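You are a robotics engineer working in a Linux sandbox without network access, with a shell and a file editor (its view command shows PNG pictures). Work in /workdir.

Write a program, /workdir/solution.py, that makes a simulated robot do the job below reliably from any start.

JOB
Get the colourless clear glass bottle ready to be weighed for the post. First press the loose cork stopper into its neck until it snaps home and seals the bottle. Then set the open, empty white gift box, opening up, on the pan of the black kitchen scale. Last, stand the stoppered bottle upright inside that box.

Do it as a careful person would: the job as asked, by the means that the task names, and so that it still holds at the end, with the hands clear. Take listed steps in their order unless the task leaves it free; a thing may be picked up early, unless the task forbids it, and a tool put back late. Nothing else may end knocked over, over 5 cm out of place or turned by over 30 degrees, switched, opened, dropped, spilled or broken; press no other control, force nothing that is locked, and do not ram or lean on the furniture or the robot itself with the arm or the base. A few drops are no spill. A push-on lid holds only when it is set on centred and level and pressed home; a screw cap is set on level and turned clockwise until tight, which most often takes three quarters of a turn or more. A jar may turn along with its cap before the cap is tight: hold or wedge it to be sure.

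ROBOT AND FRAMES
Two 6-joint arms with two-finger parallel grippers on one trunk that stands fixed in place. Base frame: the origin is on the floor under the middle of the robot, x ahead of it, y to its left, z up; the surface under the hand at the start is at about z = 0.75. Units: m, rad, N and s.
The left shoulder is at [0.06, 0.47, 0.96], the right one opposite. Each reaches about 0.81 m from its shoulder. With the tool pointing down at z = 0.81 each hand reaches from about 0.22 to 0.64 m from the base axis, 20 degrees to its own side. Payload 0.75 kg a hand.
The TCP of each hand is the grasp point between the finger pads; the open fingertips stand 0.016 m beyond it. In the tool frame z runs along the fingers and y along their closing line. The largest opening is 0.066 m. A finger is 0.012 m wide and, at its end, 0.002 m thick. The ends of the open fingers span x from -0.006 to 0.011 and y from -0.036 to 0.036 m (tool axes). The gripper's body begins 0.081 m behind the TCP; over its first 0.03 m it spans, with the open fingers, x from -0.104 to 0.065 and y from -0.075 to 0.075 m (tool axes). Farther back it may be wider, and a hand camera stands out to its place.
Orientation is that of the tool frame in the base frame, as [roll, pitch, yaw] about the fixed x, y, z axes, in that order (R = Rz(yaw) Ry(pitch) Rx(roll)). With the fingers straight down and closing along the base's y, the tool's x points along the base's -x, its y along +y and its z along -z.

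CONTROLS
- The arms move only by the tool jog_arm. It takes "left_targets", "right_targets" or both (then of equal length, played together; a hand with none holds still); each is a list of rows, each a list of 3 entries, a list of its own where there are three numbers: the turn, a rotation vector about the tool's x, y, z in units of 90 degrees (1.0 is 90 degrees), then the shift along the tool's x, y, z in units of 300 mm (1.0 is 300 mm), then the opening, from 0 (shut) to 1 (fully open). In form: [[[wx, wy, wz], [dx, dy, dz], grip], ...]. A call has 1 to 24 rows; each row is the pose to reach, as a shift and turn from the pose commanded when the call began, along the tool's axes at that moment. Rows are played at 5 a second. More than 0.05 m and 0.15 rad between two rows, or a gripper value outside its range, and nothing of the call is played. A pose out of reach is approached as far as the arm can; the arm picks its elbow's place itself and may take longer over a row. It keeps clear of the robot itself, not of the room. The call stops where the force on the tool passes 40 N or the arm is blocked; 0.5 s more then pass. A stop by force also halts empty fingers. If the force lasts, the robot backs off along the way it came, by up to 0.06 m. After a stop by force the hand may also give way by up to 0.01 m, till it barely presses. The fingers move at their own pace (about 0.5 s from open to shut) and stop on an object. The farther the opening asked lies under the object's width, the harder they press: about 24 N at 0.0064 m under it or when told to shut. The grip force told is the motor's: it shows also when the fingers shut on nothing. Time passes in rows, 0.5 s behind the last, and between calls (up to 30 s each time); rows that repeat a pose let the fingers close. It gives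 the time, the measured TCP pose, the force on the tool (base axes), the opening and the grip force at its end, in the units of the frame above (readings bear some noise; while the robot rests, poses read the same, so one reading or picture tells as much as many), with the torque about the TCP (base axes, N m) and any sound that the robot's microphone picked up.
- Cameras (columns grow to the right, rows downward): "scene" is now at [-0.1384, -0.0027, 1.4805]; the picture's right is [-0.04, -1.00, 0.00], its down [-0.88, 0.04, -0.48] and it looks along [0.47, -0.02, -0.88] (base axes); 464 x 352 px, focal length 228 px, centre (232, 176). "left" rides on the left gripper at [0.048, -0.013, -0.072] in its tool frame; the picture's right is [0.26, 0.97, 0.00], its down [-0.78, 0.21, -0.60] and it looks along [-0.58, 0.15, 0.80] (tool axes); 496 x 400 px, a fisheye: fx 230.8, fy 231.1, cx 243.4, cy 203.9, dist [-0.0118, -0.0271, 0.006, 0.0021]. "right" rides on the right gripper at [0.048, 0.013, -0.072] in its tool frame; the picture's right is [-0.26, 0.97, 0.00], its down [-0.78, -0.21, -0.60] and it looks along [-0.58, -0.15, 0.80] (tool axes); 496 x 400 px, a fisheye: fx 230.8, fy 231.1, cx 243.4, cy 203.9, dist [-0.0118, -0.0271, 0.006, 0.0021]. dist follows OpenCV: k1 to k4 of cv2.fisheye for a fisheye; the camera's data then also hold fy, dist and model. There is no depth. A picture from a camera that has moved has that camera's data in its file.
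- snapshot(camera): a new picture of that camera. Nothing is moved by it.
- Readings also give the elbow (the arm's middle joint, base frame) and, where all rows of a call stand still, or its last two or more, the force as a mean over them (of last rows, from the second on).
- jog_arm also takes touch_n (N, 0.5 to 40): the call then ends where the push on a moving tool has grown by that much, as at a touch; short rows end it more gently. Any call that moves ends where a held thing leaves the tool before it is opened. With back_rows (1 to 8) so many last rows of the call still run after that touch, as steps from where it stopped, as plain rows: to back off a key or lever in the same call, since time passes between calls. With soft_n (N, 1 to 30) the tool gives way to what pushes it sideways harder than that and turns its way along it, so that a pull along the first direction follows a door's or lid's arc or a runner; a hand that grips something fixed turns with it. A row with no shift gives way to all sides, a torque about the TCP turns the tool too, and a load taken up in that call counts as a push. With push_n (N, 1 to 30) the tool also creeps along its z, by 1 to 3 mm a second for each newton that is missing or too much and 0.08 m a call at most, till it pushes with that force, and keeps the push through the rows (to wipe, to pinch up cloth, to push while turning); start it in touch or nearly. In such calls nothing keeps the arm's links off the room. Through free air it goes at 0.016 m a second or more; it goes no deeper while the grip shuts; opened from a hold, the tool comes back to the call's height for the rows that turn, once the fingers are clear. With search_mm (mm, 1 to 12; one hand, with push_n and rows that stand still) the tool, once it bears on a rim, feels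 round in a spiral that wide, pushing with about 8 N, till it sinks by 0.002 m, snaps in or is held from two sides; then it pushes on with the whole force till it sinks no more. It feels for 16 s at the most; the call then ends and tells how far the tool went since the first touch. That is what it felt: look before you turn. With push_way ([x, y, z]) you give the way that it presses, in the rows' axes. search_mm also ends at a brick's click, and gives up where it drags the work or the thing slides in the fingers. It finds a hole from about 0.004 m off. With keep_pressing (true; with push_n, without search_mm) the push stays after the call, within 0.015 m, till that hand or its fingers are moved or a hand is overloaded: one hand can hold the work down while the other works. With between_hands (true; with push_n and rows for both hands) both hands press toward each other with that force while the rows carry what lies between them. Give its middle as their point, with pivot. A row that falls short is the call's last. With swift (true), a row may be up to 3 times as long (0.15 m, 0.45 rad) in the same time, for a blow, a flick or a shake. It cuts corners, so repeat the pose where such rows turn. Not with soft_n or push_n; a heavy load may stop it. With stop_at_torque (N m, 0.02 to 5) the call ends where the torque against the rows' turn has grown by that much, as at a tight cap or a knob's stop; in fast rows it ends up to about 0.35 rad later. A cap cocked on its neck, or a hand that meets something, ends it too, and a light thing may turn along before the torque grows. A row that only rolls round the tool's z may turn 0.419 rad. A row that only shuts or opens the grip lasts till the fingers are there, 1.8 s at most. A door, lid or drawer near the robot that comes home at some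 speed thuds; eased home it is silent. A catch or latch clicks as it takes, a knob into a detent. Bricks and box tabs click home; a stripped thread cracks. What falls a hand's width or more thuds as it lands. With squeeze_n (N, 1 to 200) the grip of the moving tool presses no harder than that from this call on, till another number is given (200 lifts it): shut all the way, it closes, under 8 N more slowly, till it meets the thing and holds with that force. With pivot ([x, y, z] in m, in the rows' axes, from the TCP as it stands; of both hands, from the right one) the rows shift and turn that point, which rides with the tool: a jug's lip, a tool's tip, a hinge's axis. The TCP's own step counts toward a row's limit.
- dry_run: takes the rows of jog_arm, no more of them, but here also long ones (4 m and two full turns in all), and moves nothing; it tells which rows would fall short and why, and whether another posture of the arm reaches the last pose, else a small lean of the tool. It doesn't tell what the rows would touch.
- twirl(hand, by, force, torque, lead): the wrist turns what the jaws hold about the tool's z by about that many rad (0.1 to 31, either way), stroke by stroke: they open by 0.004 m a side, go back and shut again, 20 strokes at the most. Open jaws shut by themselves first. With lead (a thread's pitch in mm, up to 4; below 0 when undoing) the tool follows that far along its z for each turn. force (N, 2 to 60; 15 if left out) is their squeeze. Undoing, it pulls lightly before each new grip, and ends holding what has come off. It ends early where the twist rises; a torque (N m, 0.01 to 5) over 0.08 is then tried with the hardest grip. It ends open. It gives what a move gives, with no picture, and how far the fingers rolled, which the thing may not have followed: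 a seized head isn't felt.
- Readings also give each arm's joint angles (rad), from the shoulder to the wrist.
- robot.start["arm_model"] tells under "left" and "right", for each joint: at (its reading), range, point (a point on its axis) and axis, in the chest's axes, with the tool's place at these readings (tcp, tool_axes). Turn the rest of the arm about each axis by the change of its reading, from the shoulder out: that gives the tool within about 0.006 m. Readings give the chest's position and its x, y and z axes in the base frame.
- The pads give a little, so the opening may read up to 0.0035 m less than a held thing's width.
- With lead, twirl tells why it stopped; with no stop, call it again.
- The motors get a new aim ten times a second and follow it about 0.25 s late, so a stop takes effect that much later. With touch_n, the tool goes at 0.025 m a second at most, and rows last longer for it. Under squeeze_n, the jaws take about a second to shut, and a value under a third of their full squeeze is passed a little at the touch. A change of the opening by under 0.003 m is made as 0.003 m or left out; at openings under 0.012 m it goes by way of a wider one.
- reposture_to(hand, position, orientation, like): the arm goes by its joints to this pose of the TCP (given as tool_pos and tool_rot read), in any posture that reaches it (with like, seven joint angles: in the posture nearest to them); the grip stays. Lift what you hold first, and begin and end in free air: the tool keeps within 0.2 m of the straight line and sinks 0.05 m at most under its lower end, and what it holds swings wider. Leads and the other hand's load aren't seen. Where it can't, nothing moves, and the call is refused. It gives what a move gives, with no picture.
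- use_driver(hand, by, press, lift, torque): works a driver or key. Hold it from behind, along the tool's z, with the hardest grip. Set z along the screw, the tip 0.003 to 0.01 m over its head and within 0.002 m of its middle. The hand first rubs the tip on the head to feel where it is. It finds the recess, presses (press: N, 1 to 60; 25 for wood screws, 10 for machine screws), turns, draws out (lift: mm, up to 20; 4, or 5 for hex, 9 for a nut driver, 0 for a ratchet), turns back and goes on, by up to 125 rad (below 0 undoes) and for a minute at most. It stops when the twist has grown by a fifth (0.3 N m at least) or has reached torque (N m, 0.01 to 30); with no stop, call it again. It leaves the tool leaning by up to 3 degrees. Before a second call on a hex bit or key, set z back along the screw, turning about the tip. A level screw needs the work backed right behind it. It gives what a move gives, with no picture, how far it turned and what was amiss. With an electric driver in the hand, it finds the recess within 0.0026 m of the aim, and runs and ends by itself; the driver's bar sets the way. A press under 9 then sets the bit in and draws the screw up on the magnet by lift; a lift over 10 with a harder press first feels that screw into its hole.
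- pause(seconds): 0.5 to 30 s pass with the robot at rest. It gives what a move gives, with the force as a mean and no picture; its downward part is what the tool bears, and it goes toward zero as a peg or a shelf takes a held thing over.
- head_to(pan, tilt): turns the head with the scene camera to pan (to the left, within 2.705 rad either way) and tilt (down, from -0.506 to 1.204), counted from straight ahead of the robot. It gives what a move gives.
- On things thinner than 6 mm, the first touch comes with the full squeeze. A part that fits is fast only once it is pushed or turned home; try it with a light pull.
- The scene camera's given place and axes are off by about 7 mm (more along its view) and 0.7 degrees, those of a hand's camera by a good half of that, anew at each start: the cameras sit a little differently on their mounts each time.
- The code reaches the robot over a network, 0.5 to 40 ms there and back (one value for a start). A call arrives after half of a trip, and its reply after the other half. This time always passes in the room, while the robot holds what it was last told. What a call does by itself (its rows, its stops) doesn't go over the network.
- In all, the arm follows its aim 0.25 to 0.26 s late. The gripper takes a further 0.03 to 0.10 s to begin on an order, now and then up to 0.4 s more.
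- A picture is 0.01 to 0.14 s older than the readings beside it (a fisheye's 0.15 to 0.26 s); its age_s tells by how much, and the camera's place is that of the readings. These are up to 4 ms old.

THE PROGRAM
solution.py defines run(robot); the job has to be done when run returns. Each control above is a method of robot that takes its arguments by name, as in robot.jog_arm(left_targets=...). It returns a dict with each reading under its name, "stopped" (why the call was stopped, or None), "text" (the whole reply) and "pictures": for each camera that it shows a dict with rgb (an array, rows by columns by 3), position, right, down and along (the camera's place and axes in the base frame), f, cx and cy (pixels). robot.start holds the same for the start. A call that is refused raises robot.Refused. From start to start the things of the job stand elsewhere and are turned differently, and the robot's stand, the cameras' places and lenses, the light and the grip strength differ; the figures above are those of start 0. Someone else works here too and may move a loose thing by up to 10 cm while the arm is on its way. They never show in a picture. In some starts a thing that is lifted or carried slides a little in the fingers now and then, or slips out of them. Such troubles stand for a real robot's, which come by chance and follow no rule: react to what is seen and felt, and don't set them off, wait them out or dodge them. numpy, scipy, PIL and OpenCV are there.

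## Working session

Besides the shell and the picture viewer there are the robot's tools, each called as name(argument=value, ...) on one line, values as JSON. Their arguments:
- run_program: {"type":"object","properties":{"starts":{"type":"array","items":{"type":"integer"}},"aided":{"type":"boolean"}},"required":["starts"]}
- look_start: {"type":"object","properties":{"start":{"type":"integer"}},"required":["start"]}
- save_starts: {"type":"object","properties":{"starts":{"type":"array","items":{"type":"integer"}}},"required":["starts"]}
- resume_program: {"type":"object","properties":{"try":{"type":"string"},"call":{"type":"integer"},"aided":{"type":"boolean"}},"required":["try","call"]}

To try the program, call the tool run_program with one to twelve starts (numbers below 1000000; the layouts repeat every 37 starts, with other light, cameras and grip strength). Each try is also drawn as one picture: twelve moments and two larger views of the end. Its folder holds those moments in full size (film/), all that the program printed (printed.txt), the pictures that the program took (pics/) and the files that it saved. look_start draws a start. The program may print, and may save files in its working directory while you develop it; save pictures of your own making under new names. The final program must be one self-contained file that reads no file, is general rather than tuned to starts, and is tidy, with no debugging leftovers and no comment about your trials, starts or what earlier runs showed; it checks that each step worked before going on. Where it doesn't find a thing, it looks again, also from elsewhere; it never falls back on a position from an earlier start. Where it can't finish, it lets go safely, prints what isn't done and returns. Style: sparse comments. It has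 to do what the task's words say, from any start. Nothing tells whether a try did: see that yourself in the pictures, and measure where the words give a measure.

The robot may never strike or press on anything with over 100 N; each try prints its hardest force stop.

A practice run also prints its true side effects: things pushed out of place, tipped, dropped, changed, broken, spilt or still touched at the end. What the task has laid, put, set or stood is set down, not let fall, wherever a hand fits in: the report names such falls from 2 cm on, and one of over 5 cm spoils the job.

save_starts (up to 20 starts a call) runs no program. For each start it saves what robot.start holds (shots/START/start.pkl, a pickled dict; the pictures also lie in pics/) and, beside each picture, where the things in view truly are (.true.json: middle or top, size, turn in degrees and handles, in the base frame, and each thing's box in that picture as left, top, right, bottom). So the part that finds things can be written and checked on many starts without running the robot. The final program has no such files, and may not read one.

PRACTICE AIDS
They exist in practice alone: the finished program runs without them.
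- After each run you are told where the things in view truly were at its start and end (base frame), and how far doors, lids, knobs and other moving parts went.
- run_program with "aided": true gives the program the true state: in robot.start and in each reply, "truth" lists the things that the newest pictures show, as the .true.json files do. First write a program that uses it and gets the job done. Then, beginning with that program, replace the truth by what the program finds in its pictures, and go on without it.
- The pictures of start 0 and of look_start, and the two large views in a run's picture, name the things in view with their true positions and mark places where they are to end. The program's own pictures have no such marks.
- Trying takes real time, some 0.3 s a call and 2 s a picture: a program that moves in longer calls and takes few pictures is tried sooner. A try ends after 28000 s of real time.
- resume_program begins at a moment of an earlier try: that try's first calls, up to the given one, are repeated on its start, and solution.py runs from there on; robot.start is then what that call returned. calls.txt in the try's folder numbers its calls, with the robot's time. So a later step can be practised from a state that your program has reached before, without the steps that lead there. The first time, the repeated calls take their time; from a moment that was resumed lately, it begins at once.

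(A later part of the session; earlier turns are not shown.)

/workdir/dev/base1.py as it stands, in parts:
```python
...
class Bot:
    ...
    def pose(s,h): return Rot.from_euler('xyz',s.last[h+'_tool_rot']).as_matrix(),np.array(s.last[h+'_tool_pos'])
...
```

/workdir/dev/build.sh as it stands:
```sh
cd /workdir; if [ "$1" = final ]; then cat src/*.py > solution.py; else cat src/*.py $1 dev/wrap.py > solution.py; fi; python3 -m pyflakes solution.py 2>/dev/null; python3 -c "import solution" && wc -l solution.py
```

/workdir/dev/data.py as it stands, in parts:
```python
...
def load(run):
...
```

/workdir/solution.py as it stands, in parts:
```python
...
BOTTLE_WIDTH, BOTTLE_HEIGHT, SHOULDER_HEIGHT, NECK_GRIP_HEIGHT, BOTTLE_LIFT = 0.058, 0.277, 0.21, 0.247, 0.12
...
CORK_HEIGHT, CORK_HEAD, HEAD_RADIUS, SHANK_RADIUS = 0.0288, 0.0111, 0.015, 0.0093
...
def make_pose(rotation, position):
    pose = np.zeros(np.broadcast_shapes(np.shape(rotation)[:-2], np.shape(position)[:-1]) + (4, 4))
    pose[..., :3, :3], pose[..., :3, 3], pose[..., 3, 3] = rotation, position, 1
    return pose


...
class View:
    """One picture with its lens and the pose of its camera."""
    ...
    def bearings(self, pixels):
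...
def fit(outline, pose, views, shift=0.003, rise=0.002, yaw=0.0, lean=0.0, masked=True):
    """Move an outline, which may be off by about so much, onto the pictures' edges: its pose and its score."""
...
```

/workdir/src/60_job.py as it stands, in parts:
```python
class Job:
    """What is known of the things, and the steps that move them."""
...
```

```bash
cd /workdir && for d in runs/02[2-6]_*; do [ -f $d/dev.txt ] || continue; echo -n "${d#runs/} "; grep -B1 "TRY True" $d/dev.txt | grep held | tail -1 | sed 's/.*tip/tip/' | tr '\n' ' '; echo -n " nF=$(grep -c 'TRY False' $d/dev.txt) "; awk '/== press_cork/{p=1} p&&/corked expect/{n++; if(n==2){print $5,$8; exit}}' $d/dev.txt | tr '\n' ' '; echo; done | cut -c1-170
```

```text
022_start57 tip [0.0, -0.0, -7.6] mid [0.3, -0.5, 6.8] true [0.0, -1.0, 6.0] 3  nF=0 s=1.29 0.7517] 
022_start58 tip [-0.9, 0.1, -5.4] mid [-0.6, -0.3, 9.0] true [0.0, -1.0, 8.0] 3  nF=0 s=1.27 0.753] 
022_start59 tip [0.4, -1.1, -5.3] mid [0.7, -1.6, 9.1] true [0.0, -2.0, 8.0] 4  nF=0 s=1.21 0.7523] 
022_start60 tip [0.4, -2.3, -6.7] mid [0.7, -2.7, 7.7] true [0.0, -2.0, 8.0] 2  nF=0 s=1.06 0.7575] 
022_start61 tip [-0.6, 0.5, -7.2] mid [-0.2, -0.0, 7.2] true [-1.0, 0.0, 9.0] 1  nF=0 s=1.15 0.7513] 
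022_start62 tip [1.0, -1.8, -8.4] mid [1.3, -2.3, 6.0] true [1.0, -2.0, 5.0] 2  nF=0 s=1.21 0.7573] 
022_start63 tip [0.4, -0.1, -8.5] mid [0.8, -0.5, 5.9] true [0.0, 0.0, 8.0] 3  nF=0 s=1.13 0.7506] 
022_start64 tip [0.0, -1.5, -5.7] mid [0.3, -1.9, 8.7] true [0.0, -1.0, 9.0] 3  nF=1 s=1.23 0.7606] 
022_start65 tip [0.4, -0.2, -6.6] mid [0.7, -0.6, 7.8] true [0.0, 0.0, 8.0] 2  nF=0 s=1.07 0.7587] 
022_start66 tip [0.9, -2.9, -9.1] mid [1.3, -3.4, 5.3] true [1.0, -2.0, 1.0] 2  nF=1 s=1.09 0.7525] 
022_start67 tip [0.4, -1.3, -7.5] mid [0.7, -1.9, 6.9] true [0.0, -2.0, 6.0] 4  nF=0 s=1.14 0.751] 
022_start68 tip [0.3, 0.1, -7.2] mid [0.5, -0.3, 7.2] true [0.0, -1.0, 8.0] 3  nF=0 s=0.98 0.7503] 
023_start61 tip [0.0, -0.4, -6.1] mid [0.3, -0.8, 8.3] true [-1.0, 0.0, 10.0] 3  nF=2 s=1.06 0.7617] 
023_start69 tip [0.2, -0.8, -5.8] mid [0.4, -1.2, 8.5] true [0.0, -1.0, 9.0] 3  nF=0 s=1.03 0.7579] 
023_start70 tip [-0.4, -0.6, -5.7] mid [-0.1, -1.0, 8.7] true [0.0, -1.0, 8.0] 3  nF=2 s=1.09 0.7502] 
023_start71 tip [0.4, -0.5, -6.8] mid [0.8, -0.9, 7.6] true [0.0, -1.0, 7.0] 4  nF=0 s=1.15 0.7508] 
023_start72 tip [0.8, -1.0, -7.6] mid [1.1, -1.5, 6.8] true [1.0, -1.0, 8.0] 3  nF=0 s=1.17 0.7524] 
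023_start73 tip [-0.0, -0.8, -6.6] mid [0.2, -1.2, 7.8] true [0.0, -1.0, 7.0] 3  nF=0 s=1.06 0.7499] 
023_start74 tip [0.6, -1.5, -7.2] mid [0.8, -1.9, 7.2] true [0.0, -1.0, 6.0] 3  nF=0 s=1.13 0.7515] 
023_start75 tip [0.8, -1.3, -6.2] mid [1.2, -1.6, 8.2] true [1.0, -1.0, 9.0] 4  nF=2 s=1.14 0.7602] 
023_start76 tip [0.0, -0.2, -8.0] mid [0.3, -0.8, 6.4] true [0.0, -1.0, 7.0] 3  nF=0 s=1.31 0.7507] 
023_start77 tip [-0.1, -0.9, -6.0] mid [0.1, -1.4, 8.4] true [0.0, -1.0, 8.0] 3  nF=0 s=1.16 0.7527] 
023_start78 tip [1.1, -1.1, -4.9] mid [1.3, -1.5, 9.5] true [1.0, -1.0, 9.0] 4  nF=0 s=1.06 0.7511] 
023_start79 tip [0.1, 0.4, -9.4] mid [0.4, -0.2, 5.0] true [-1.0, 0.0, 6.0] 3  nF=0 s=1.30 0.7517] 
024_start80 tip [0.3, -0.1, -6.1] mid [0.7, -0.5, 8.3] true [1.0, -1.0, 8.0] 4  nF=0 s=1.18 0.7508] 
024_start81 tip [1.0, -1.0, -8.7] mid [1.5, -1.4, 5.7] true [1.0, -1.0, 5.0] 2  nF=0 s=1.16 0.7582] 
024_start82 tip [0.1, -0.7, -6.0] mid [0.4, -1.1, 8.4] true [1.0, -1.0, 9.0] 4  nF=0 s=1.16 0.7514] 
024_start83 tip [0.7, -2.5, -6.8] mid [1.0, -2.8, 7.6] true [0.0, 0.0, 8.0] 2  nF=1 s=1.10 0.7517] 
024_start84  nF=3 s=0.83 0.7402] 
024_start85 tip [-0.8, 0.2, -5.9] mid [-0.4, -0.0, 8.5] true [-1.0, -1.0, 9.0] 4  nF=0 s=1.16 0.7512] 
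024_start86 tip [0.5, -0.7, -6.0] mid [0.7, -1.2, 8.4] true [1.0, -1.0, 8.0] 4  nF=0 s=1.11 0.7502] 
024_start87 tip [0.1, -0.9, -8.0] mid [0.4, -1.3, 6.4] true [0.0, -1.0, 8.0] 3  nF=0 s=1.08 0.7512] 
024_start88 tip [0.1, 0.0, -7.7] mid [0.4, -0.5, 6.7] true [0.0, -1.0, 7.0] 2  nF=0 s=1.26 0.7522] 
024_start89 tip [0.3, -2.1, -6.1] mid [0.6, -2.6, 8.3] true [1.0, -2.0, 7.0] 3  nF=0 s=1.16 0.7525] 
024_start90 tip [-0.7, -0.7, -3.9] mid [-0.5, -1.1, 10.5] true [0.0, -1.0, 10.0] 4  nF=1 s=1.09 0.762] 
024_start91 tip [0.7, -1.4, -6.5] mid [1.0, -1.8, 7.9] true [1.0, -1.0, 8.0] 2  nF=0 s=1.19 0.7594] 
025_start84 tip [0.5, -0.8, -4.7] mid [0.8, -1.1, 9.6] true [0.0, -1.0, 10.0] 4  nF=0 s=0.95 0.7596] 
025_start90 tip [-0.3, -1.5, -6.4] mid [-0.1, -1.9, 8.0] true [0.0, -1.0, 8.0] 2  nF=0 s=1.17 0.7527] 
025_start92 tip [0.3, -3.0, -7.4] mid [0.5, -3.4, 7.0] true [1.0, -1.0, 7.0] 2  nF=0 s=1.11 0.7513] 
025_start93 tip [0.4, -0.1, -6.2] mid [0.7, -0.5, 8.1] true [1.0, -1.0, 8.0] 2  nF=0 s=1.21 0.751] 
025_start94 tip [0.4, -1.1, -7.9] mid [0.6, -1.6, 6.5] true [1.0, -1.0, 6.0] 2  nF=0 s=1.22 0.7506] 
025_start95 tip [0.0, -0.3, -5.0] mid [0.3, -0.7, 9.4] true [0.0, -1.0, 9.0] 2  nF=1 s=1.26 0.752] 
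025_start96 tip [0.2, -1.9, -6.4] mid [0.5, -2.5, 8.0] true [1.0, -2.0, 7.0] 4  nF=0 s=1.17 0.752] 
025_start97 tip [1.1, -1.4, -7.5] mid [1.4, -1.9, 6.9] true [0.0, -1.0, 8.0] 2  nF=0 s=1.05 0.7518] 
025_start98 tip [0.8, -0.1, -4.6] mid [1.1, -0.4, 9.8] true [1.0, -1.0, 10.0] 3  nF=0 s=1.06 0.762] 
025_start99 tip [1.1, -1.2, -8.2] mid [1.4, -1.8, 6.2] true [0.0, -1.0, 8.0] 2  nF=1 s=0.97 0.7586] 
026_start41 tip [0.3, -1.3, -5.1] mid [0.4, -1.7, 9.3] true [1.0, -1.0, 9.0] 3  nF=0 s=1.09 0.7508] 
026_start47 tip [-0.2, -0.3, -4.4] mid [0.1, -0.6, 10.0] true [0.0, 0.0, 10.0] 4  nF=0 s=0.76 0.7595] 
026_start48 tip [-0.3, -0.1, -4.0] mid [0.0, -0.4, 10.4] true [1.0, -1.0, 10.0] 4  nF=0 s=0.99 0.7609] 
026_start52 tip [0.4, -0.3, -8.2] mid [0.6, -0.8, 6.2] true [1.0, -1.0, 6.0] 3  nF=0 s=1.25 0.7521] 
```

```bash
cd /workdir && cat > /tmp/m120.py <<'E'
import sys,json,glob,os; sys.path.insert(0,'/workdir')
from solution import *
from PIL import Image
def view(f):
    d=json.load(open(f[:-4]+'.json')); d['rgb']=np.array(Image.open(f).convert('RGB')); return View('left',d)
def measure(f,px):
    v=view(f); ray=v.bearings(np.array(px,float))@v.pose[:3,:3].T
    best=None
    for dist in np.arange(0.08,0.16,0.01):
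        p=make_pose(np.eye(3),v.pose[:3,3]+dist*ray-CORK_HEIGHT*Z)
        r=fit(cork_outline,p,[v],lean=0.03,masked=False); r=fit(cork_outline,r[0],[v],lean=0.03,masked=False)
        if best is None or r[1]>best[1]: best=r
    c=best[0]; bb=None
    for depth in np.arange(0,0.02,0.003):
        p=make_pose(np.eye(3),c[:3,3]+(depth-BOTTLE_HEIGHT)*Z)
        r=fit(collar_outline,p,[v],shift=0.0007,masked=False)
        if bb is None or r[1]>bb[1]: bb=r
    print(f[5:],'cork s=%.2f'%best[1],'axis',np.round(np.degrees(c[:2,2]),1),'collar s=%.2f'%bb[1],'tip-mouth mm',np.round((c[:3,3]-bb[0][:3,3]-BOTTLE_HEIGHT*Z)*1e3,1))
for n,px in (('138',(246,134)),('141',(240,148)),('261',(239,146)),('318',(240,143)),('322',(235,165))):
    measure(f'runs/028_start120/pics/{n}_left.png',px)
E
python3 /tmp/m120.py; for r in 024_start90 025_start98 023_start61; do echo == $r; awk '/== press_cork/{p=1} p{print} /snap/{if(p)exit}' runs/$r/dev.txt | cut -c1-170; done
```

```text
028_start120/pics/138_left.png cork s=0.79 axis [ 7.6 -6.7] collar s=1.15 tip-mouth mm [ 0.5 -0.1 -4. ]
028_start120/pics/141_left.png cork s=0.93 axis [ 6.9 -6.2] collar s=1.03 tip-mouth mm [ 0.6  0.4 -3.8]
028_start120/pics/261_left.png cork s=0.83 axis [ 7.2 -7.8] collar s=1.17 tip-mouth mm [ 0.4 -0.4 -5.2]
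028_start120/pics/318_left.png cork s=0.82 axis [ 6.9 -8.5] collar s=1.14 tip-mouth mm [ 0.6 -0.2 -5.5]
028_start120/pics/322_left.png cork s=0.84 axis [ 7.2 -7.4] collar s=1.13 tip-mouth mm [  0.4  -0.2 -12.9]
== 024_start90
[143] == press_cork 196
[143] plan press left 5
[146] corked expect l s=0.97 [0.272, 0.0308, 0.7607] d [0.1, -0.9, 12.5] 0 [0.265, 0.031, 0.888] 0
[146] corked follow l s=1.02 [0.2715, 0.0312, 0.7616] d [-0.5, 0.5, 0.9] 0 [0.265, 0.031, 0.888] 0
[149] corked expect l s=1.09 [0.2714, 0.0317, 0.762] d [-0.2, 0.5, 0.3] 0 [0.265, 0.031, 0.888] 0
[149] corked follow ll s=1.05 [0.2712, 0.0318, 0.7622] d [-0.2, 0.1, 0.2] 0 [0.265, 0.031, 0.888] 0
[150] grip l [0.2731, 0.0287, 1.0882] ld [1, 0, -2] F [-6, 10, -3] 0.0123 
[160] settle l [0.2705, 0.03, 1.072] ld [-1, 0, -6] F [2, -3, 8] 0.0123 
[161] bend l [0.2707, 0.0294, 1.0687] ld [0, 1, -6] F [-4, 7, -2] 0.0123 
[162] bend l [0.2699, 0.031, 1.0646] ld [1, 0, -5] F [1, -2, 6] 0.0123 
[163] bend l [0.2706, 0.0304, 1.0633] ld [2, 0, -6] F [0, -5, 7] 0.0123 
[164] bend l [0.2723, 0.03, 1.0573] ld [1, 1, -4] F [-7, 12, -6] 0.0123 
[170] settle l [0.2724, 0.0305, 1.0724] ld [-1, 0, -5] F [-4, 10, -4] 0.0123 
[171] bend l [0.2715, 0.0306, 1.0694] ld [-1, 0, -5] F [2, -3, 7] 0.0123 
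[172] bend l [0.2711, 0.0305, 1.0669] ld [-1, 0, -5] F [-4, 10, -4] 0.0123 
[173] bend l [0.2713, 0.0299, 1.062] ld [0, 0, -4] F [-7, 16, -9] 0.0123 
[174] bend l [0.2711, 0.0301, 1.0612] ld [0, 1, -6] F [-2, 3, 3] 0.0123 
[175] bend l [0.2713, 0.0295, 1.0569] ld [1, 1, -5] F [-6, 12, -5] 0.0123 
[181] settle l [0.2712, 0.0308, 1.0713] ld [-1, -1, -5] F [-2, 6, -2] 0.0123 
[182] bend l [0.2712, 0.031, 1.0678] ld [-1, -1, -5] F [3, -5, 7] 0.0123 
[183] bend l [0.2713, 0.0304, 1.0629] ld [0, -1, -3] F [-7, 14, -8] 0.0123 
[184] bend l [0.2714, 0.0296, 1.0628] ld [0, 0, -6] F [1, -4, 7] 0.0123 
[185] bend l [0.2715, 0.0295, 1.0596] ld [0, 0, -6] F [-1, 2, 2] 0.0123 
[186] bend l [0.2715, 0.0297, 1.0569] ld [0, 1, -6] F [-1, 0, 4] 0.0123 
[190] TROUBLE the cork did not snap home
== 025_start98
[111] == press_cork 152
[111] plan press left 10
[114] corked expect l s=1.04 [0.3468, 0.0727, 0.7606] d [1.2, -1.3, 12.2] 0 [0.348, 0.072, 0.888] 0
[114] corked follow l s=1.09 [0.3467, 0.0728, 0.7608] d [-0.1, 0.1, 0.2] 0 [0.348, 0.072, 0.888] 0
[117] corked expect l s=1.06 [0.3459, 0.0735, 0.762] d [-0.8, 0.6, 1.2] 0 [0.348, 0.072, 0.888] 0
[117] corked follow ll s=1.06 [0.3462, 0.0732, 0.7615] d [0.3, -0.2, -0.5] 0 [0.348, 0.072, 0.888] 0
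[118] grip l [0.3475, 0.0705, 1.0872] ld [0, -1, -2] F [-9, 16, -9] 0.0119 
[123] settle l [0.3459, 0.0731, 1.0713] ld [0, -2, -6] F [4, -5, 8] 0.0119 
[124] bend l [0.3462, 0.0724, 1.0673] ld [-1, -1, -5] F [-4, 8, -2] 0.0119 
[125] bend l [0.3459, 0.0725, 1.0657] ld [0, 0, -6] F [3, -4, 8] 0.0119 
[126] bend l [0.3458, 0.0728, 1.0631] ld [0, 0, -7] F [2, -4, 7] 0.0119 
[127] bend l [0.3455, 0.0732, 1.0602] ld [0, 0, -7] F [0, -2, 5] 0.0119 
[128] bend l [0.3458, 0.0729, 1.0576] ld [1, 1, -7] F [-4, 5, 2] 0.0119 
[129] bend l [0.3458, 0.0734, 1.0573] ld [1, 0, -12] F [-9, 11, 0] 0.0119 
[130] bend l [0.346, 0.0731, 1.0569] ld [1, 0, -16] F [-10, 13, 3] 0.0119 
[131] bend l [0.346, 0.073, 1.0567] ld [2, 0, -21] F [-11, 16, 6] 0.0119 
[132] bend l [0.3461, 0.073, 1.0566] ld [2, 1, -26] F [0, 0, 20] 0.0119 
[133] >> ['heard: snap'] None
== 023_start61
[166] == press_cork 216
[166] plan press left 10
[169] corked expect l s=0.99 [0.3469, 0.0723, 0.7611] d [1.8, -1.4, 10.8] 0 [0.348, 0.072, 0.888] 0
[169] corked follow l s=1.02 [0.347, 0.0722, 0.7609] d [0.1, -0.1, -0.1] 0 [0.348, 0.072, 0.888] 0
[172] corked expect l s=1.06 [0.3464, 0.0728, 0.7617] d [-0.6, 0.6, 0.8] 0 [0.348, 0.072, 0.888] 0
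[172] corked follow ll s=1.03 [0.3465, 0.0726, 0.7615] d [0.2, -0.2, -0.2] 0 [0.348, 0.072, 0.888] 0
[173] grip l [0.3483, 0.0709, 1.0891] ld [1, -1, -3] F [-14, 20, -14] 0.0122 
[178] settle l [0.3456, 0.0731, 1.0714] ld [0, 0, -8] F [3, -3, 7] 0.0122 
[179] bend l [0.3458, 0.0724, 1.0683] ld [0, 0, -8] F [3, -2, 9] 0.0122 
[180] bend l [0.3459, 0.0724, 1.065] ld [0, 0, -8] F [0, 0, 6] 0.0122 
[181] bend l [0.3455, 0.0729, 1.0617] ld [1, 0, -7] F [3, -4, 8] 0.0122 
[182] bend l [0.3458, 0.0724, 1.0589] ld [2, 0, -7] F [-3, 4, 3] 0.0122 
[183] bend l [0.3459, 0.0725, 1.0587] ld [2, 0, -10] F [-2, -2, 8] 0.0122 
[184] bend l [0.346, 0.0725, 1.0584] ld [3, 0, -15] F [-2, 0, 11] 0.0122 
[185] >> ['heard: snap'] None
```

```bash
cd /workdir && cat > dev/hook_stop.py <<'E'


def _stop(self):
    self.finished = True
Job.move_box = _stop
E
sh dev/build.sh dev/hook_stop.py
```

```text
1478 solution.py
```

resume_program(try="028_start120", call=118, aided=true)

```text
start 120: the program ran to its end; ended at 544 s after 270 calls; force stops 4, the hardest at 40 N; side effects: none; picture: runs/029_start120/film.png
truly, at the start (base frame, m): clear gift bottle middle [0.397, 0.131, 0.888], turned -91.0 degrees; gift box middle [0.476, 0.029, 0.776], turned 102.0 degrees; kitchen scale pan top [0.368, -0.13, 0.768], turned -90.0 degrees; gift box top [0.476, 0.029, 0.754], turned 102.0 degrees; clear gift bottle stopper middle [0.32, 0.17, 0.764], turned -90.0 degrees; kitchen scale middle [0.35, -0.13, 0.759], turned -90.0 degrees; kitchen scale tare button middle [0.264, -0.185, 0.769], slid to -0.0 (shut 0.0, open 0.002)
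truly, at the end (base frame, m): clear gift bottle middle [0.397, 0.131, 0.888], turned -90.0 degrees; gift box middle [0.476, 0.029, 0.776], turned 102.0 degrees; kitchen scale pan top [0.368, -0.13, 0.768], turned -90.0 degrees; gift box top [0.476, 0.029, 0.754], turned 102.0 degrees; clear gift bottle stopper middle [0.397, 0.131, 1.025], turned -72.0 degrees; silver rhinestone strip middle [0.552, -0.37, 0.751], its own corners [[0.446, -0.333, 0.751], [0.442, -0.348, 0.751], [0.661, -0.399, 0.751], [0.665, -0.384, 0.751]], 100% lying open; sponge middle [0.6, 0.35, 0.766]; dial middle [0.61, 0.205, 0.798], turned to 0.0 degrees (shut 0.0, open 355.0); kitchen scale tare button middle [0.264, -0.185, 0.769], slid to -0.0 (shut 0.0, open 0.002); kitchen scale middle [0.35, -0.13, 0.759], turned -90.0 degrees; kitchen timer middle [0.61, 0.205, 0.767], turned -80.0 degrees
truly, parts that move: kitchen scale tare button slides from 0 (shut) to 2 (open) mm: -0 at the start, -0 to -0 on the way, -0 at the end; dial turns from 0 (shut) to 355 (open) degrees: 0 at the start, 0 to 0 on the way, 0 at the end
Looking again: the bottle is not where it was.
Looking again: the cork did not snap home.
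Not done: the box is not on the pan.
```

```bash
cd /workdir && cp keep/solution_027.py solution.py && d=$(ls -d runs/* | tail -1) && echo $d && cut -c1-170 $d/dev.txt | head -120
```

```text
runs/029_start120
[1] == withdraw 173
[1] == put_back 173
[3] grip l [0.3933, 0.1284, 1.1182] ld [0, 0, 1] F [-13, 11, -11] 0.066 
[4] == look_around 176
[51] calibrated 0.7346
[51] found box [0.475, 0.0328, 0.7492] 1 [0.476, 0.029, 0.776]
[51] found scale [0.349, -0.1269, 0.7463] 0 [0.35, -0.13, 0.759]
[51] found bottle [0.395, 0.1355, 0.7493] 0 [0.397, 0.131, 0.888]
[51] found cork None None [0.399, 0.129, 1.038]
[51] == press_cork 0
[51] plan press left 5
[54] corked expect l s=0.42 [0.3946, 0.1399, 0.7647] d [-0.5, 4.4, 15.4] 0 [0.397, 0.131, 0.888] 0
[54] TROUBLE the bottle is not where it was
[54] == withdraw 0
[54] == put_back 0
[56] grip l [0.3996, 0.1334, 1.1102] ld [-2, -1, 0] F [-13, 13, -11] 0.066 
[57] == look_around 278
[104] found box [0.4752, 0.0332, 0.7492] 2 [0.476, 0.029, 0.776]
[104] found scale [0.3488, -0.1266, 0.7469] 0 [0.35, -0.13, 0.759]
[104] found bottle [0.395, 0.1354, 0.7491] 0 [0.397, 0.131, 0.888]
[104] found cork None None [0.399, 0.129, 1.038]
[104] == press_cork 0
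[104] plan press left 5
[107] corked expect l s=0.44 [0.3947, 0.1393, 0.7626] d [-0.2, 3.8, 13.5] 0 [0.397, 0.131, 0.888] 0
[107] corked follow l s=0.47 [0.3942, 0.1395, 0.7635] d [-0.5, 0.2, 0.8] 0 [0.397, 0.131, 0.888] 0
[110] corked expect l s=0.75 [0.3991, 0.1338, 0.7613] d [4.8, -5.7, -2.1] 0 [0.397, 0.131, 0.888] 0
[110] corked follow l s=0.78 [0.4018, 0.1316, 0.7574] d [2.7, -2.1, -4.0] 0 [0.397, 0.131, 0.888] 0
[111] grip l [0.3967, 0.1363, 1.0872] ld [-1, 0, 1] F [-12, 10, -8] 0.0121 
[115] settle l [0.4025, 0.1322, 1.0691] ld [-4, -2, -7] F [7, -3, 11] 0.0121 
[116] bend l [0.4026, 0.1323, 1.069] ld [-4, -3, -10] F [12, -8, 20] 0.0121 
[117] bend l [0.4028, 0.1322, 1.0689] ld [-4, -4, -13] F [-1, 4, 10] 0.0121 
[118] bend l [0.4028, 0.132, 1.0689] ld [-4, -5, -16] F [5, -2, 19] 0.0121 
[119] bend l [0.4026, 0.1317, 1.0689] ld [-4, -5, -19] F [-3, 8, 13] 0.0121 
[120] bend l [0.4028, 0.1316, 1.0688] ld [-5, -6, -22] F [-8, 12, 11] 0.0121 
[121] bend l [0.4026, 0.1314, 1.0687] ld [-5, -6, -27] F [-8, 12, 14] 0.0121 
[122] bend l [0.4025, 0.1312, 1.0686] ld [-5, -6, -32] F [-3, 6, 24] 0.0121 
[123] bend l [0.4027, 0.1314, 1.0685] ld [-6, -6, -36] F [-1, 6, 27] 0.0121 
[124] bend l [0.4023, 0.1317, 1.0684] ld [-6, -7, -41] F [-12, 15, 21] 0.0121 
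[125] bend l [0.4024, 0.1317, 1.0684] ld [-6, -7, -46] F [3, 3, 37] 0.0121 
[126] >> ['stopped in row 1 (left hand): the force on the tool passed its limit at 40 N (the readings are from after the stop); the commanded pose is now the measured one
[127] TROUBLE stopped in row 1 (left hand): the force on the tool passed its limit at 40 N (the readings are from after the stop)
[137] settle l [0.4028, 0.1302, 1.0691] ld [-1, -1, 0] F [2, -1, 6] 0.0121 
[138] bend l [0.4031, 0.1303, 1.0687] ld [-2, -1, -3] F [14, -13, 23] 0.0121 
[139] bend l [0.403, 0.1304, 1.0686] ld [-2, 0, -6] F [6, -5, 14] 0.0121 
[140] bend l [0.4028, 0.1304, 1.0686] ld [-3, 0, -8] F [9, -7, 20] 0.0121 
[141] bend l [0.4022, 0.1308, 1.0687] ld [-3, 0, -12] F [14, -13, 27] 0.0121 
[142] bend l [0.4021, 0.1308, 1.0686] ld [-2, 0, -14] F [6, -5, 23] 0.0121 
[143] bend l [0.4022, 0.1311, 1.0684] ld [-3, -1, -23] F [15, -13, 36] 0.0121 
[144] >> ['stopped in row 1 (left hand): the force on the tool passed its limit at 40 N (the readings are from after the stop); the commanded pose is now the measured one
[145] TROUBLE stopped in row 1 (left hand): the force on the tool passed its limit at 40 N (the readings are from after the stop)
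[155] settle l [0.4022, 0.1304, 1.0691] ld [-1, -1, 1] F [2, 0, 7] 0.0121 
[156] bend l [0.4019, 0.1306, 1.0688] ld [-1, -1, -1] F [-5, 6, 2] 0.0121 
[157] bend l [0.4017, 0.1307, 1.0688] ld [0, -1, -4] F [2, 0, 11] 0.0121 
[158] bend l [0.4022, 0.1302, 1.0688] ld [-1, -1, -7] F [2, -2, 15] 0.0121 
[159] bend l [0.4023, 0.1304, 1.0685] ld [-1, 0, -10] F [6, -7, 21] 0.0121 
[160] bend l [0.4023, 0.1305, 1.0684] ld [-1, 0, -13] F [-5, 6, 11] 0.0121 
[161] bend l [0.4021, 0.1304, 1.0682] ld [-1, 0, -26] F [2, -4, 27] 0.0121 
[162] >> ['stopped in row 1 (left hand): the force on the tool passed its limit at 40 N (the readings are from after the stop); the commanded pose is now the measured one
[163] TROUBLE stopped in row 1 (left hand): the force on the tool passed its limit at 40 N (the readings are from after the stop)
[170] TROUBLE the cork did not snap home
[170] == withdraw 418
[170] == put_back 418
[172] grip l [0.4008, 0.132, 1.1123] ld [-1, 0, 7] F [-17, 17, -14] 0.066 
[173] == look_around 423
[220] found box [0.4753, 0.0333, 0.7487] 2 [0.476, 0.029, 0.776]
[220] found scale [0.3487, -0.1265, 0.7465] 0 [0.35, -0.13, 0.759]
[220] found bottle [0.3954, 0.1357, 0.7489] 0 [0.397, 0.131, 0.888]
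[220] == press_cork 0
[220] plan press left 5
[224] corked expect l s=0.45 [0.3966, 0.1369, 0.7595] d [1.1, 1.2, 10.5] 0 [0.397, 0.131, 0.888] 0
[224] corked follow l s=0.56 [0.397, 0.1362, 0.7633] d [0.4, -0.6, 3.8] 0 [0.397, 0.131, 0.888] 0
[227] corked expect l s=0.79 [0.399, 0.1338, 0.7609] d [2.0, -2.5, -2.3] 0 [0.397, 0.131, 0.888] 0
[227] corked follow ll s=0.68 [0.4002, 0.1327, 0.7591] d [1.2, -1.1, -1.9] 0 [0.397, 0.131, 0.888] 0
[228] grip l [0.3981, 0.1339, 1.0806] ld [1, 0, 7] F [-10, 10, -7] 0.0115 
[232] settle l [0.4015, 0.1327, 1.0695] ld [-2, -3, 1] F [-1, 4, 5] 0.0118 
[233] bend l [0.4024, 0.132, 1.0692] ld [-3, -2, -2] F [12, -9, 21] 0.0118 
[234] bend l [0.4027, 0.1318, 1.0691] ld [-4, -2, -4] F [14, -11, 23] 0.0118 
[235] bend l [0.4025, 0.132, 1.069] ld [-5, -3, -7] F [12, -9, 21] 0.0118 
[236] bend l [0.4017, 0.132, 1.0687] ld [-5, -3, -10] F [8, -4, 18] 0.0118 
[237] bend l [0.4, 0.1324, 1.0689] ld [-4, -3, -13] F [14, -10, 28] 0.0118 
[238] bend l [0.3996, 0.1323, 1.0689] ld [-3, -3, -18] F [2, 1, 21] 0.0118 
[239] bend l [0.3995, 0.1323, 1.0688] ld [-2, -4, -23] F [5, 0, 25] 0.0118 
[240] bend l [0.3997, 0.1322, 1.0687] ld [-1, -4, -28] F [-5, 9, 23] 0.0118 
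[241] bend l [0.3997, 0.1323, 1.0686] ld [-1, -4, -33] F [-9, 10, 22] 0.0118 
[242] bend l [0.3998, 0.1324, 1.0685] ld [0, -4, -38] F [-10, 13, 24] 0.0118 
[243] >> ['stopped in row 1 (left hand): the force on the tool passed its limit at 40 N (the readings are from after the stop); the commanded pose is now the measured one
[244] TROUBLE stopped in row 1 (left hand): the force on the tool passed its limit at 40 N (the readings are from after the stop)
[253] settle l [0.4013, 0.1315, 1.0696] ld [-1, -1, 0] F [-1, 3, 1] 0.0118 
[254] bend l [0.4015, 0.1314, 1.0692] ld [-2, -1, -2] F [15, -13, 21] 0.0118 
[255] bend l [0.4016, 0.1315, 1.0691] ld [-2, 0, -5] F [14, -12, 22] 0.0118 
[256] bend l [0.4015, 0.1317, 1.0688] ld [-3, 0, -8] F [8, -7, 18] 0.0118 
[257] bend l [0.4002, 0.132, 1.0691] ld [-2, -1, -11] F [14, -10, 28] 0.0118 
[258] bend l [0.4001, 0.1328, 1.0679] ld [-2, -1, -13] F [4, -4, 21] 0.0118 
[259] bend l [0.3995, 0.1315, 1.0552] ld [-1, 0, -9] F [-5, 6, 9] 0.0118 
[260] >> ['heard: snap'] None
[260] bend l [0.3998, 0.1315, 1.0542] ld [0, 0, -17] F [11, -10, 31] 0.0118 
[266] == withdraw 538
[266] == put_back 538
[268] grip l [0.3976, 0.1337, 1.0979] ld [0, -1, 7] F [-17, 17, -13] 0.066 
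[269] == move_box 543
[269] == put_back 543
[269] == withdraw 543
[269] == put_back 543
[270] grip l [0.4021, 0.356, 1.125] ld [-4, 2, 11] F [15, -1, 7] 0.066 
```

```bash
cd /workdir && sed -n 125,271p src/30_things.py; grep -n -A14 "def plan_press" src/50_plans.py; grep -n -A8 "def over_neck" src/50_plans.py; cat dev/ed.py; nproc; python3 - <<'E'
import pickle
L=pickle.load(open('/workdir/runs/029_start120/log.pkl','rb'))
for i in (51,54,107,110,224,227):
    print(i,[(t.get('centre'),t.get('tilt')) for t in L[i][2].get('truth',[]) if 'stopper' in t['name']])
E
```

```text
# Finding things: likely places in a plan view that all pictures vote on, each tried with the thing's outline.

def median_map(views, images, height):
    """The median of the views' images on a level plane; its usual value fills in where none looks."""
    points = np.dstack([GRID, np.full(GRID.shape[:2], height)])
    seen = np.array([view.sees(points) for view in views])
    layers = [np.atleast_3d(sample(image, view.project(points))) for view, image in zip(views, images)]
    layers, count = np.sort(np.where(seen[..., None], layers, 255), axis=0), seen.sum(0)
    median = np.take_along_axis(layers, np.array([(count - 1) // 2, count // 2])[..., None], 0).mean(0)
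    median[count == 0] = np.median(median[count > 0], axis=0)
    return median


def plan_view(views, height):
    """Brightness, and green and blue over red, against the table's."""
    colour = median_map(views, [view.rgb for view in views], height) + 1
    tones = np.dstack([colour[..., 0], colour[..., 1:] / colour[..., :1]])
    table = np.median(tones, axis=(0, 1))
    return tones[..., 0] / table[0], tones[..., 1] - table[1], tones[..., 2] - table[2]


def patches(mask, size, height, count):
    """Poses of the rectangles, or with one size the discs, that the mask fills best without running over."""
    reach = int(length(size) / 2 / CELL) + 10
    cells = np.moveaxis(np.mgrid[-reach:reach + 1, -reach:reach + 1], 0, -1) * CELL
    yaws, scores = np.radians(range(0, 180, 6) if len(size) == 2 else [0]), []
    for yaw in yaws:
        extent = np.abs(cells @ turn_z(yaw)[:2, :2]) if len(size) == 2 else length(cells)[..., None]
        beyond = (extent - np.divide(size, 2)).max(2)
        inside, around = beyond < -0.002, (beyond > 0.004) & (beyond < 0.014)
        kernel = inside / inside.sum() - around / around.sum()
        scores.append(cv2.filter2D(np.float32(mask), -1, kernel, borderType=cv2.BORDER_REPLICATE))
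    best, yaws, found = np.max(scores, axis=0), yaws[np.argmax(scores, axis=0)], []
    for _ in range(count):
        cell = np.unravel_index(best.argmax(), best.shape)
        found.append(make_pose(turn_z(yaws[cell]), [*GRID[cell], height]))
        best[length(GRID - GRID[cell]) < 0.6 * size[-1]] = -1
    return found


def ramp(values, low, high):
    return np.clip((values - low) / (high - low), 0, 1)


def best_fit(outline, poses, views, least=FOUND, **spread):
    best = None
    for pose in poses:
        pose, score = fit(outline, pose, views, **spread)
        if score > 0.2:
            pose, score = fit(outline, pose, views, **spread)
        if score > least:
            best, least = pose, score
    return best


def find_scale(views, before):
    """The scale's x points from its bright display to its pan; once known, it is kept, as the box is bright too."""
    light, _, blue = plan_view(views, TABLE + SCALE_HEIGHT)
    places = patches(ramp(light, 0.8, 0.5) * ramp(blue, 0.15, 0.3), SCALE_SIZE, TABLE, 3)
    places += patches(ramp(blue, 0.15, 0.3), SCALE_SIZE, TABLE, 3)
    scale = best_fit(scale_outline, places, views, shift=0.005, yaw=0.05)
    if scale is None:
        raise Trouble("the scale was not found")
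    if before is not None:
        return upright(scale, yaw_of(before) + wrapped(yaw_of(scale) - yaw_of(before), np.pi))
    local = (GRID - scale[:2, 3]) @ scale[:2, :2]
    ends = [np.percentile(light[(np.abs(local - [x, 0]) < [0.012, 0.03]).all(2)], 40) for x in (-0.085, 0.085)]
    return upright(scale, yaw_of(scale) + np.pi * np.argmax(ends))


def find_box(views):
    places = []
    for floor in (TABLE, TABLE + SCALE_HEIGHT):
        light, _, blue = plan_view(views, floor + BOX_HEIGHT)
        places += patches(ramp(light, 0.45, 0.7) * ramp(blue, 0.15, 0.35), [BOX_WIDTH] * 2, floor, 3)
    box = best_fit(box_outline, places, views, shift=0.004, rise=0.004, yaw=0.06, lean=0.05)
    if box is None:
        raise Trouble("the box was not found")
    return box


def find_bottle(views, box, stood):
    """Its thick foot looks dark from all sides, unless the box hides it."""
    light, _, blue = plan_view(views, TABLE + 0.008)
    on_table = patches(ramp(light, 0.9, 0.55) * ramp(blue, 0.5, 0.3), [BOTTLE_WIDTH] * 2, TABLE, 8)
    for outline, places in ((bottle_outline, on_table), (boxed_outline, [shifted(box, BOX_WALL * Z)])):
        places = [upright(place, yaw_of(place) + more) for place in places for more in (0, np.pi / 4)]
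        bottle = best_fit(outline, places, views, shift=0.006, rise=0.001, yaw=0.25)
        if bottle is not None:
            return bottle
    if stood is None:
        raise Trouble("the bottle was not found")
    return find_fallen_bottle(views, stood)


def find_fallen_bottle(views, stood):
    """It shows as a strip framed by edges near where it stood, flat or propped on something; its x points down."""
    strengths = [cv2.GaussianBlur(length(np.dstack(view.gradients)), None, 1.5) for view in views]
    edges = median_map(views, strengths, TABLE + 0.035)[..., 0]
    mask = cv2.morphologyEx(ramp(edges / np.percentile(edges, 30), 1.4, 1.8), cv2.MORPH_CLOSE,
                            cv2.getStructuringElement(cv2.MORPH_ELLIPSE, (21, 21)))
    strips = patches(mask, [0.23, 0.08], TABLE + BOTTLE_WIDTH / 2, 30)
    strips = [strip for strip in strips if gap(strip, stood)[0] < 0.27]
    places = [strip @ make_pose(turn_z(yaw), ORIGIN) @ make_pose(turn_y(lean), [foot, 0, 0])
              for strip in strips[:7] for yaw in (0, np.pi) for lean in np.radians([90, 82, 74])
              for foot in np.arange(-0.22, -0.03, 0.015)]
    places = [place for place in places
              if gap(place, stood)[0] < 0.13 and backed(place, -BOTTLE_HEIGHT)[0, 3] > STAND_FRONT]
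    bottle = best_fit(fallen_outline, places, views, 0.48, shift=0.005, rise=0.006, yaw=0.1, lean=0.04)
    if bottle is None:
        raise Trouble("the bottle was not found")
    x, y, z = bottle[:3, 2]
    return make_pose(turn_z(np.arctan2(y, x)) @ turn_y(np.arccos(z)), bottle[:3, 3])


def find_cork(views):
    """It may stand, or lie on its side after a fall; None if it is not on the table."""
    def places(height):
        _, green, blue = plan_view(views, TABLE + height)
        return patches(ramp(green, 0.01, 0.05) * ramp(blue - green, 0.1, 0.02), [2 * HEAD_RADIUS], TABLE, 8)

    standing, on_side = places(CORK_HEIGHT), make_pose(turn_y(1.26), [-0.017, 0, 0.0085])
    lying = [upright(place, yaw) @ on_side for place in places(0.02)[:4] for yaw in np.radians(range(0, 360, 45))]
    for poses, least, lean in ((standing, 0.5, 0), (lying, 0.47, (0.25, 0.03)), (standing[:2], 0.38, 0)):
        cork = best_fit(cork_outline, poses, views, least, lean=lean)
        if cork is not None:
            return cork
    return None


def find_clutter(views, box):
    """A function that tells how far points of the table are from anything but the box."""
    light, _, blue = plan_view(views, TABLE + 0.025)
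    taken = ((blue > 0.15) | (light < 0.5)) & (np.abs((GRID - box[:2, 3]) @ box[:2, :2]).max(2) > BOX_WIDTH / 2 + 0.015)
    taken = cv2.morphologyEx(np.uint8(taken), cv2.MORPH_OPEN, np.ones((5, 5), np.uint8))
    distances = CELL * cv2.distanceTransform(1 - taken, cv2.DIST_L2, 5)
    return lambda points: sample(distances, (points - GRID[0, 0])[:, ::-1] / CELL)


def shows_cork(view, bottle):
    """The cork's top is of one even colour, unlike the open neck."""
    across = np.linspace(-0.008, 0.008, 7)
    top = transform(bottle, combinations(across, across, [BOTTLE_HEIGHT + CORK_HEAD]).T)
    red = sample(view.rgb, view.project(top))[:, 0]
    return red.std() < 0.14 * red.mean()


56:def plan_press(bottle):
57-    """The hand that can press on the cork most nearly upright, and its tilt."""
58-    options = [(2 * tilt + strain(hand, over_neck(hand, bottle, 0.05, tilt), [], margin=0.001), hand, tilt)
59-               for hand in HANDS for tilt in np.radians(range(0, 60, 5))]
60-    return next(cheapest(options), None)
61-
62-
63-def box_waypoint(box, goal, bottle):
64-    """Where the box passes on its way to the goal, round the bottle."""
65-    ends = np.array([box[:2, 3], goal[:2, 3]])
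66-    vias = ends[0] + combinations(*[np.linspace(-0.2, 0.2, 21)] * 2).T
67-    room = length(np.linspace(vias[:, None], ends, 20) - bottle[:2, 3]).min((0, 2))
68-    needed = min(0.135, length(ends - bottle[:2, 3]).min() - 0.002)
69-    cost = length(vias[:, None] - ends) @ [1.1, 1] + 100 * np.maximum(0, needed - room)
70-    return vias[np.argmin(cost + (vias[:, 0] < STAND_FRONT + 0.085))]
38:def over_neck(hand, bottle, height, tilt, aside=0.0, depth=0.0):
39-    return hand_pose(bottle[:3, 3] + (BOTTLE_HEIGHT + height) * Z, outward(hand, bottle) + aside, tilt, depth=depth)
40-
41-
42-def plan_cork(cork, bottle, box):
43-    """The hand, and a grasp across the cork's head."""
44-    posts = bottle_posts(bottle) + box_posts(box)
45-    heading, tilt = np.radians(combinations(range(0, 360, 180 if lies(cork) else 10), range(14, 75, 3)))
46-    grasps = hand_pose(HEAD_MIDDLE, heading, tilt, depth=CORK_GRIP_DEPTH)
import os,re; os.chdir('/workdir')
def sub(f,a,b):
    s=open(f).read(); assert s.count(a)==1,(f,a,s.count(a)); open(f,'w').write(s.replace(a,b))
def redef(f,name,new):
    "replace a function or method (with its trailing blank lines kept)"
    s=open(f).read(); m=list(re.finditer(r'^( *)def '+name+r'\(.*\n(?:\n*\1 .*\n)+',s,re.M)); assert len(m)==1,(name,len(m))
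    m=m[0]; rest=s[m.end():]
    open(f,'w').write(s[:m.start()]+(new.strip('\n')+'\n'+rest if new.strip() else rest.lstrip('\n')))
G,V,T,M,P,J=['src/'+n+'.py' for n in '10_geometry 20_views 30_things 40_motion 50_plans 60_job'.split()]
2
51 [([0.399, 0.129, 1.038], 14)]
54 [([0.399, 0.129, 1.038], 14)]
107 [([0.399, 0.129, 1.038], 14)]
110 [([0.399, 0.129, 1.038], 14)]
224 [([0.398, 0.13, 1.038], 11)]
227 [([0.398, 0.13, 1.038], 11)]
```

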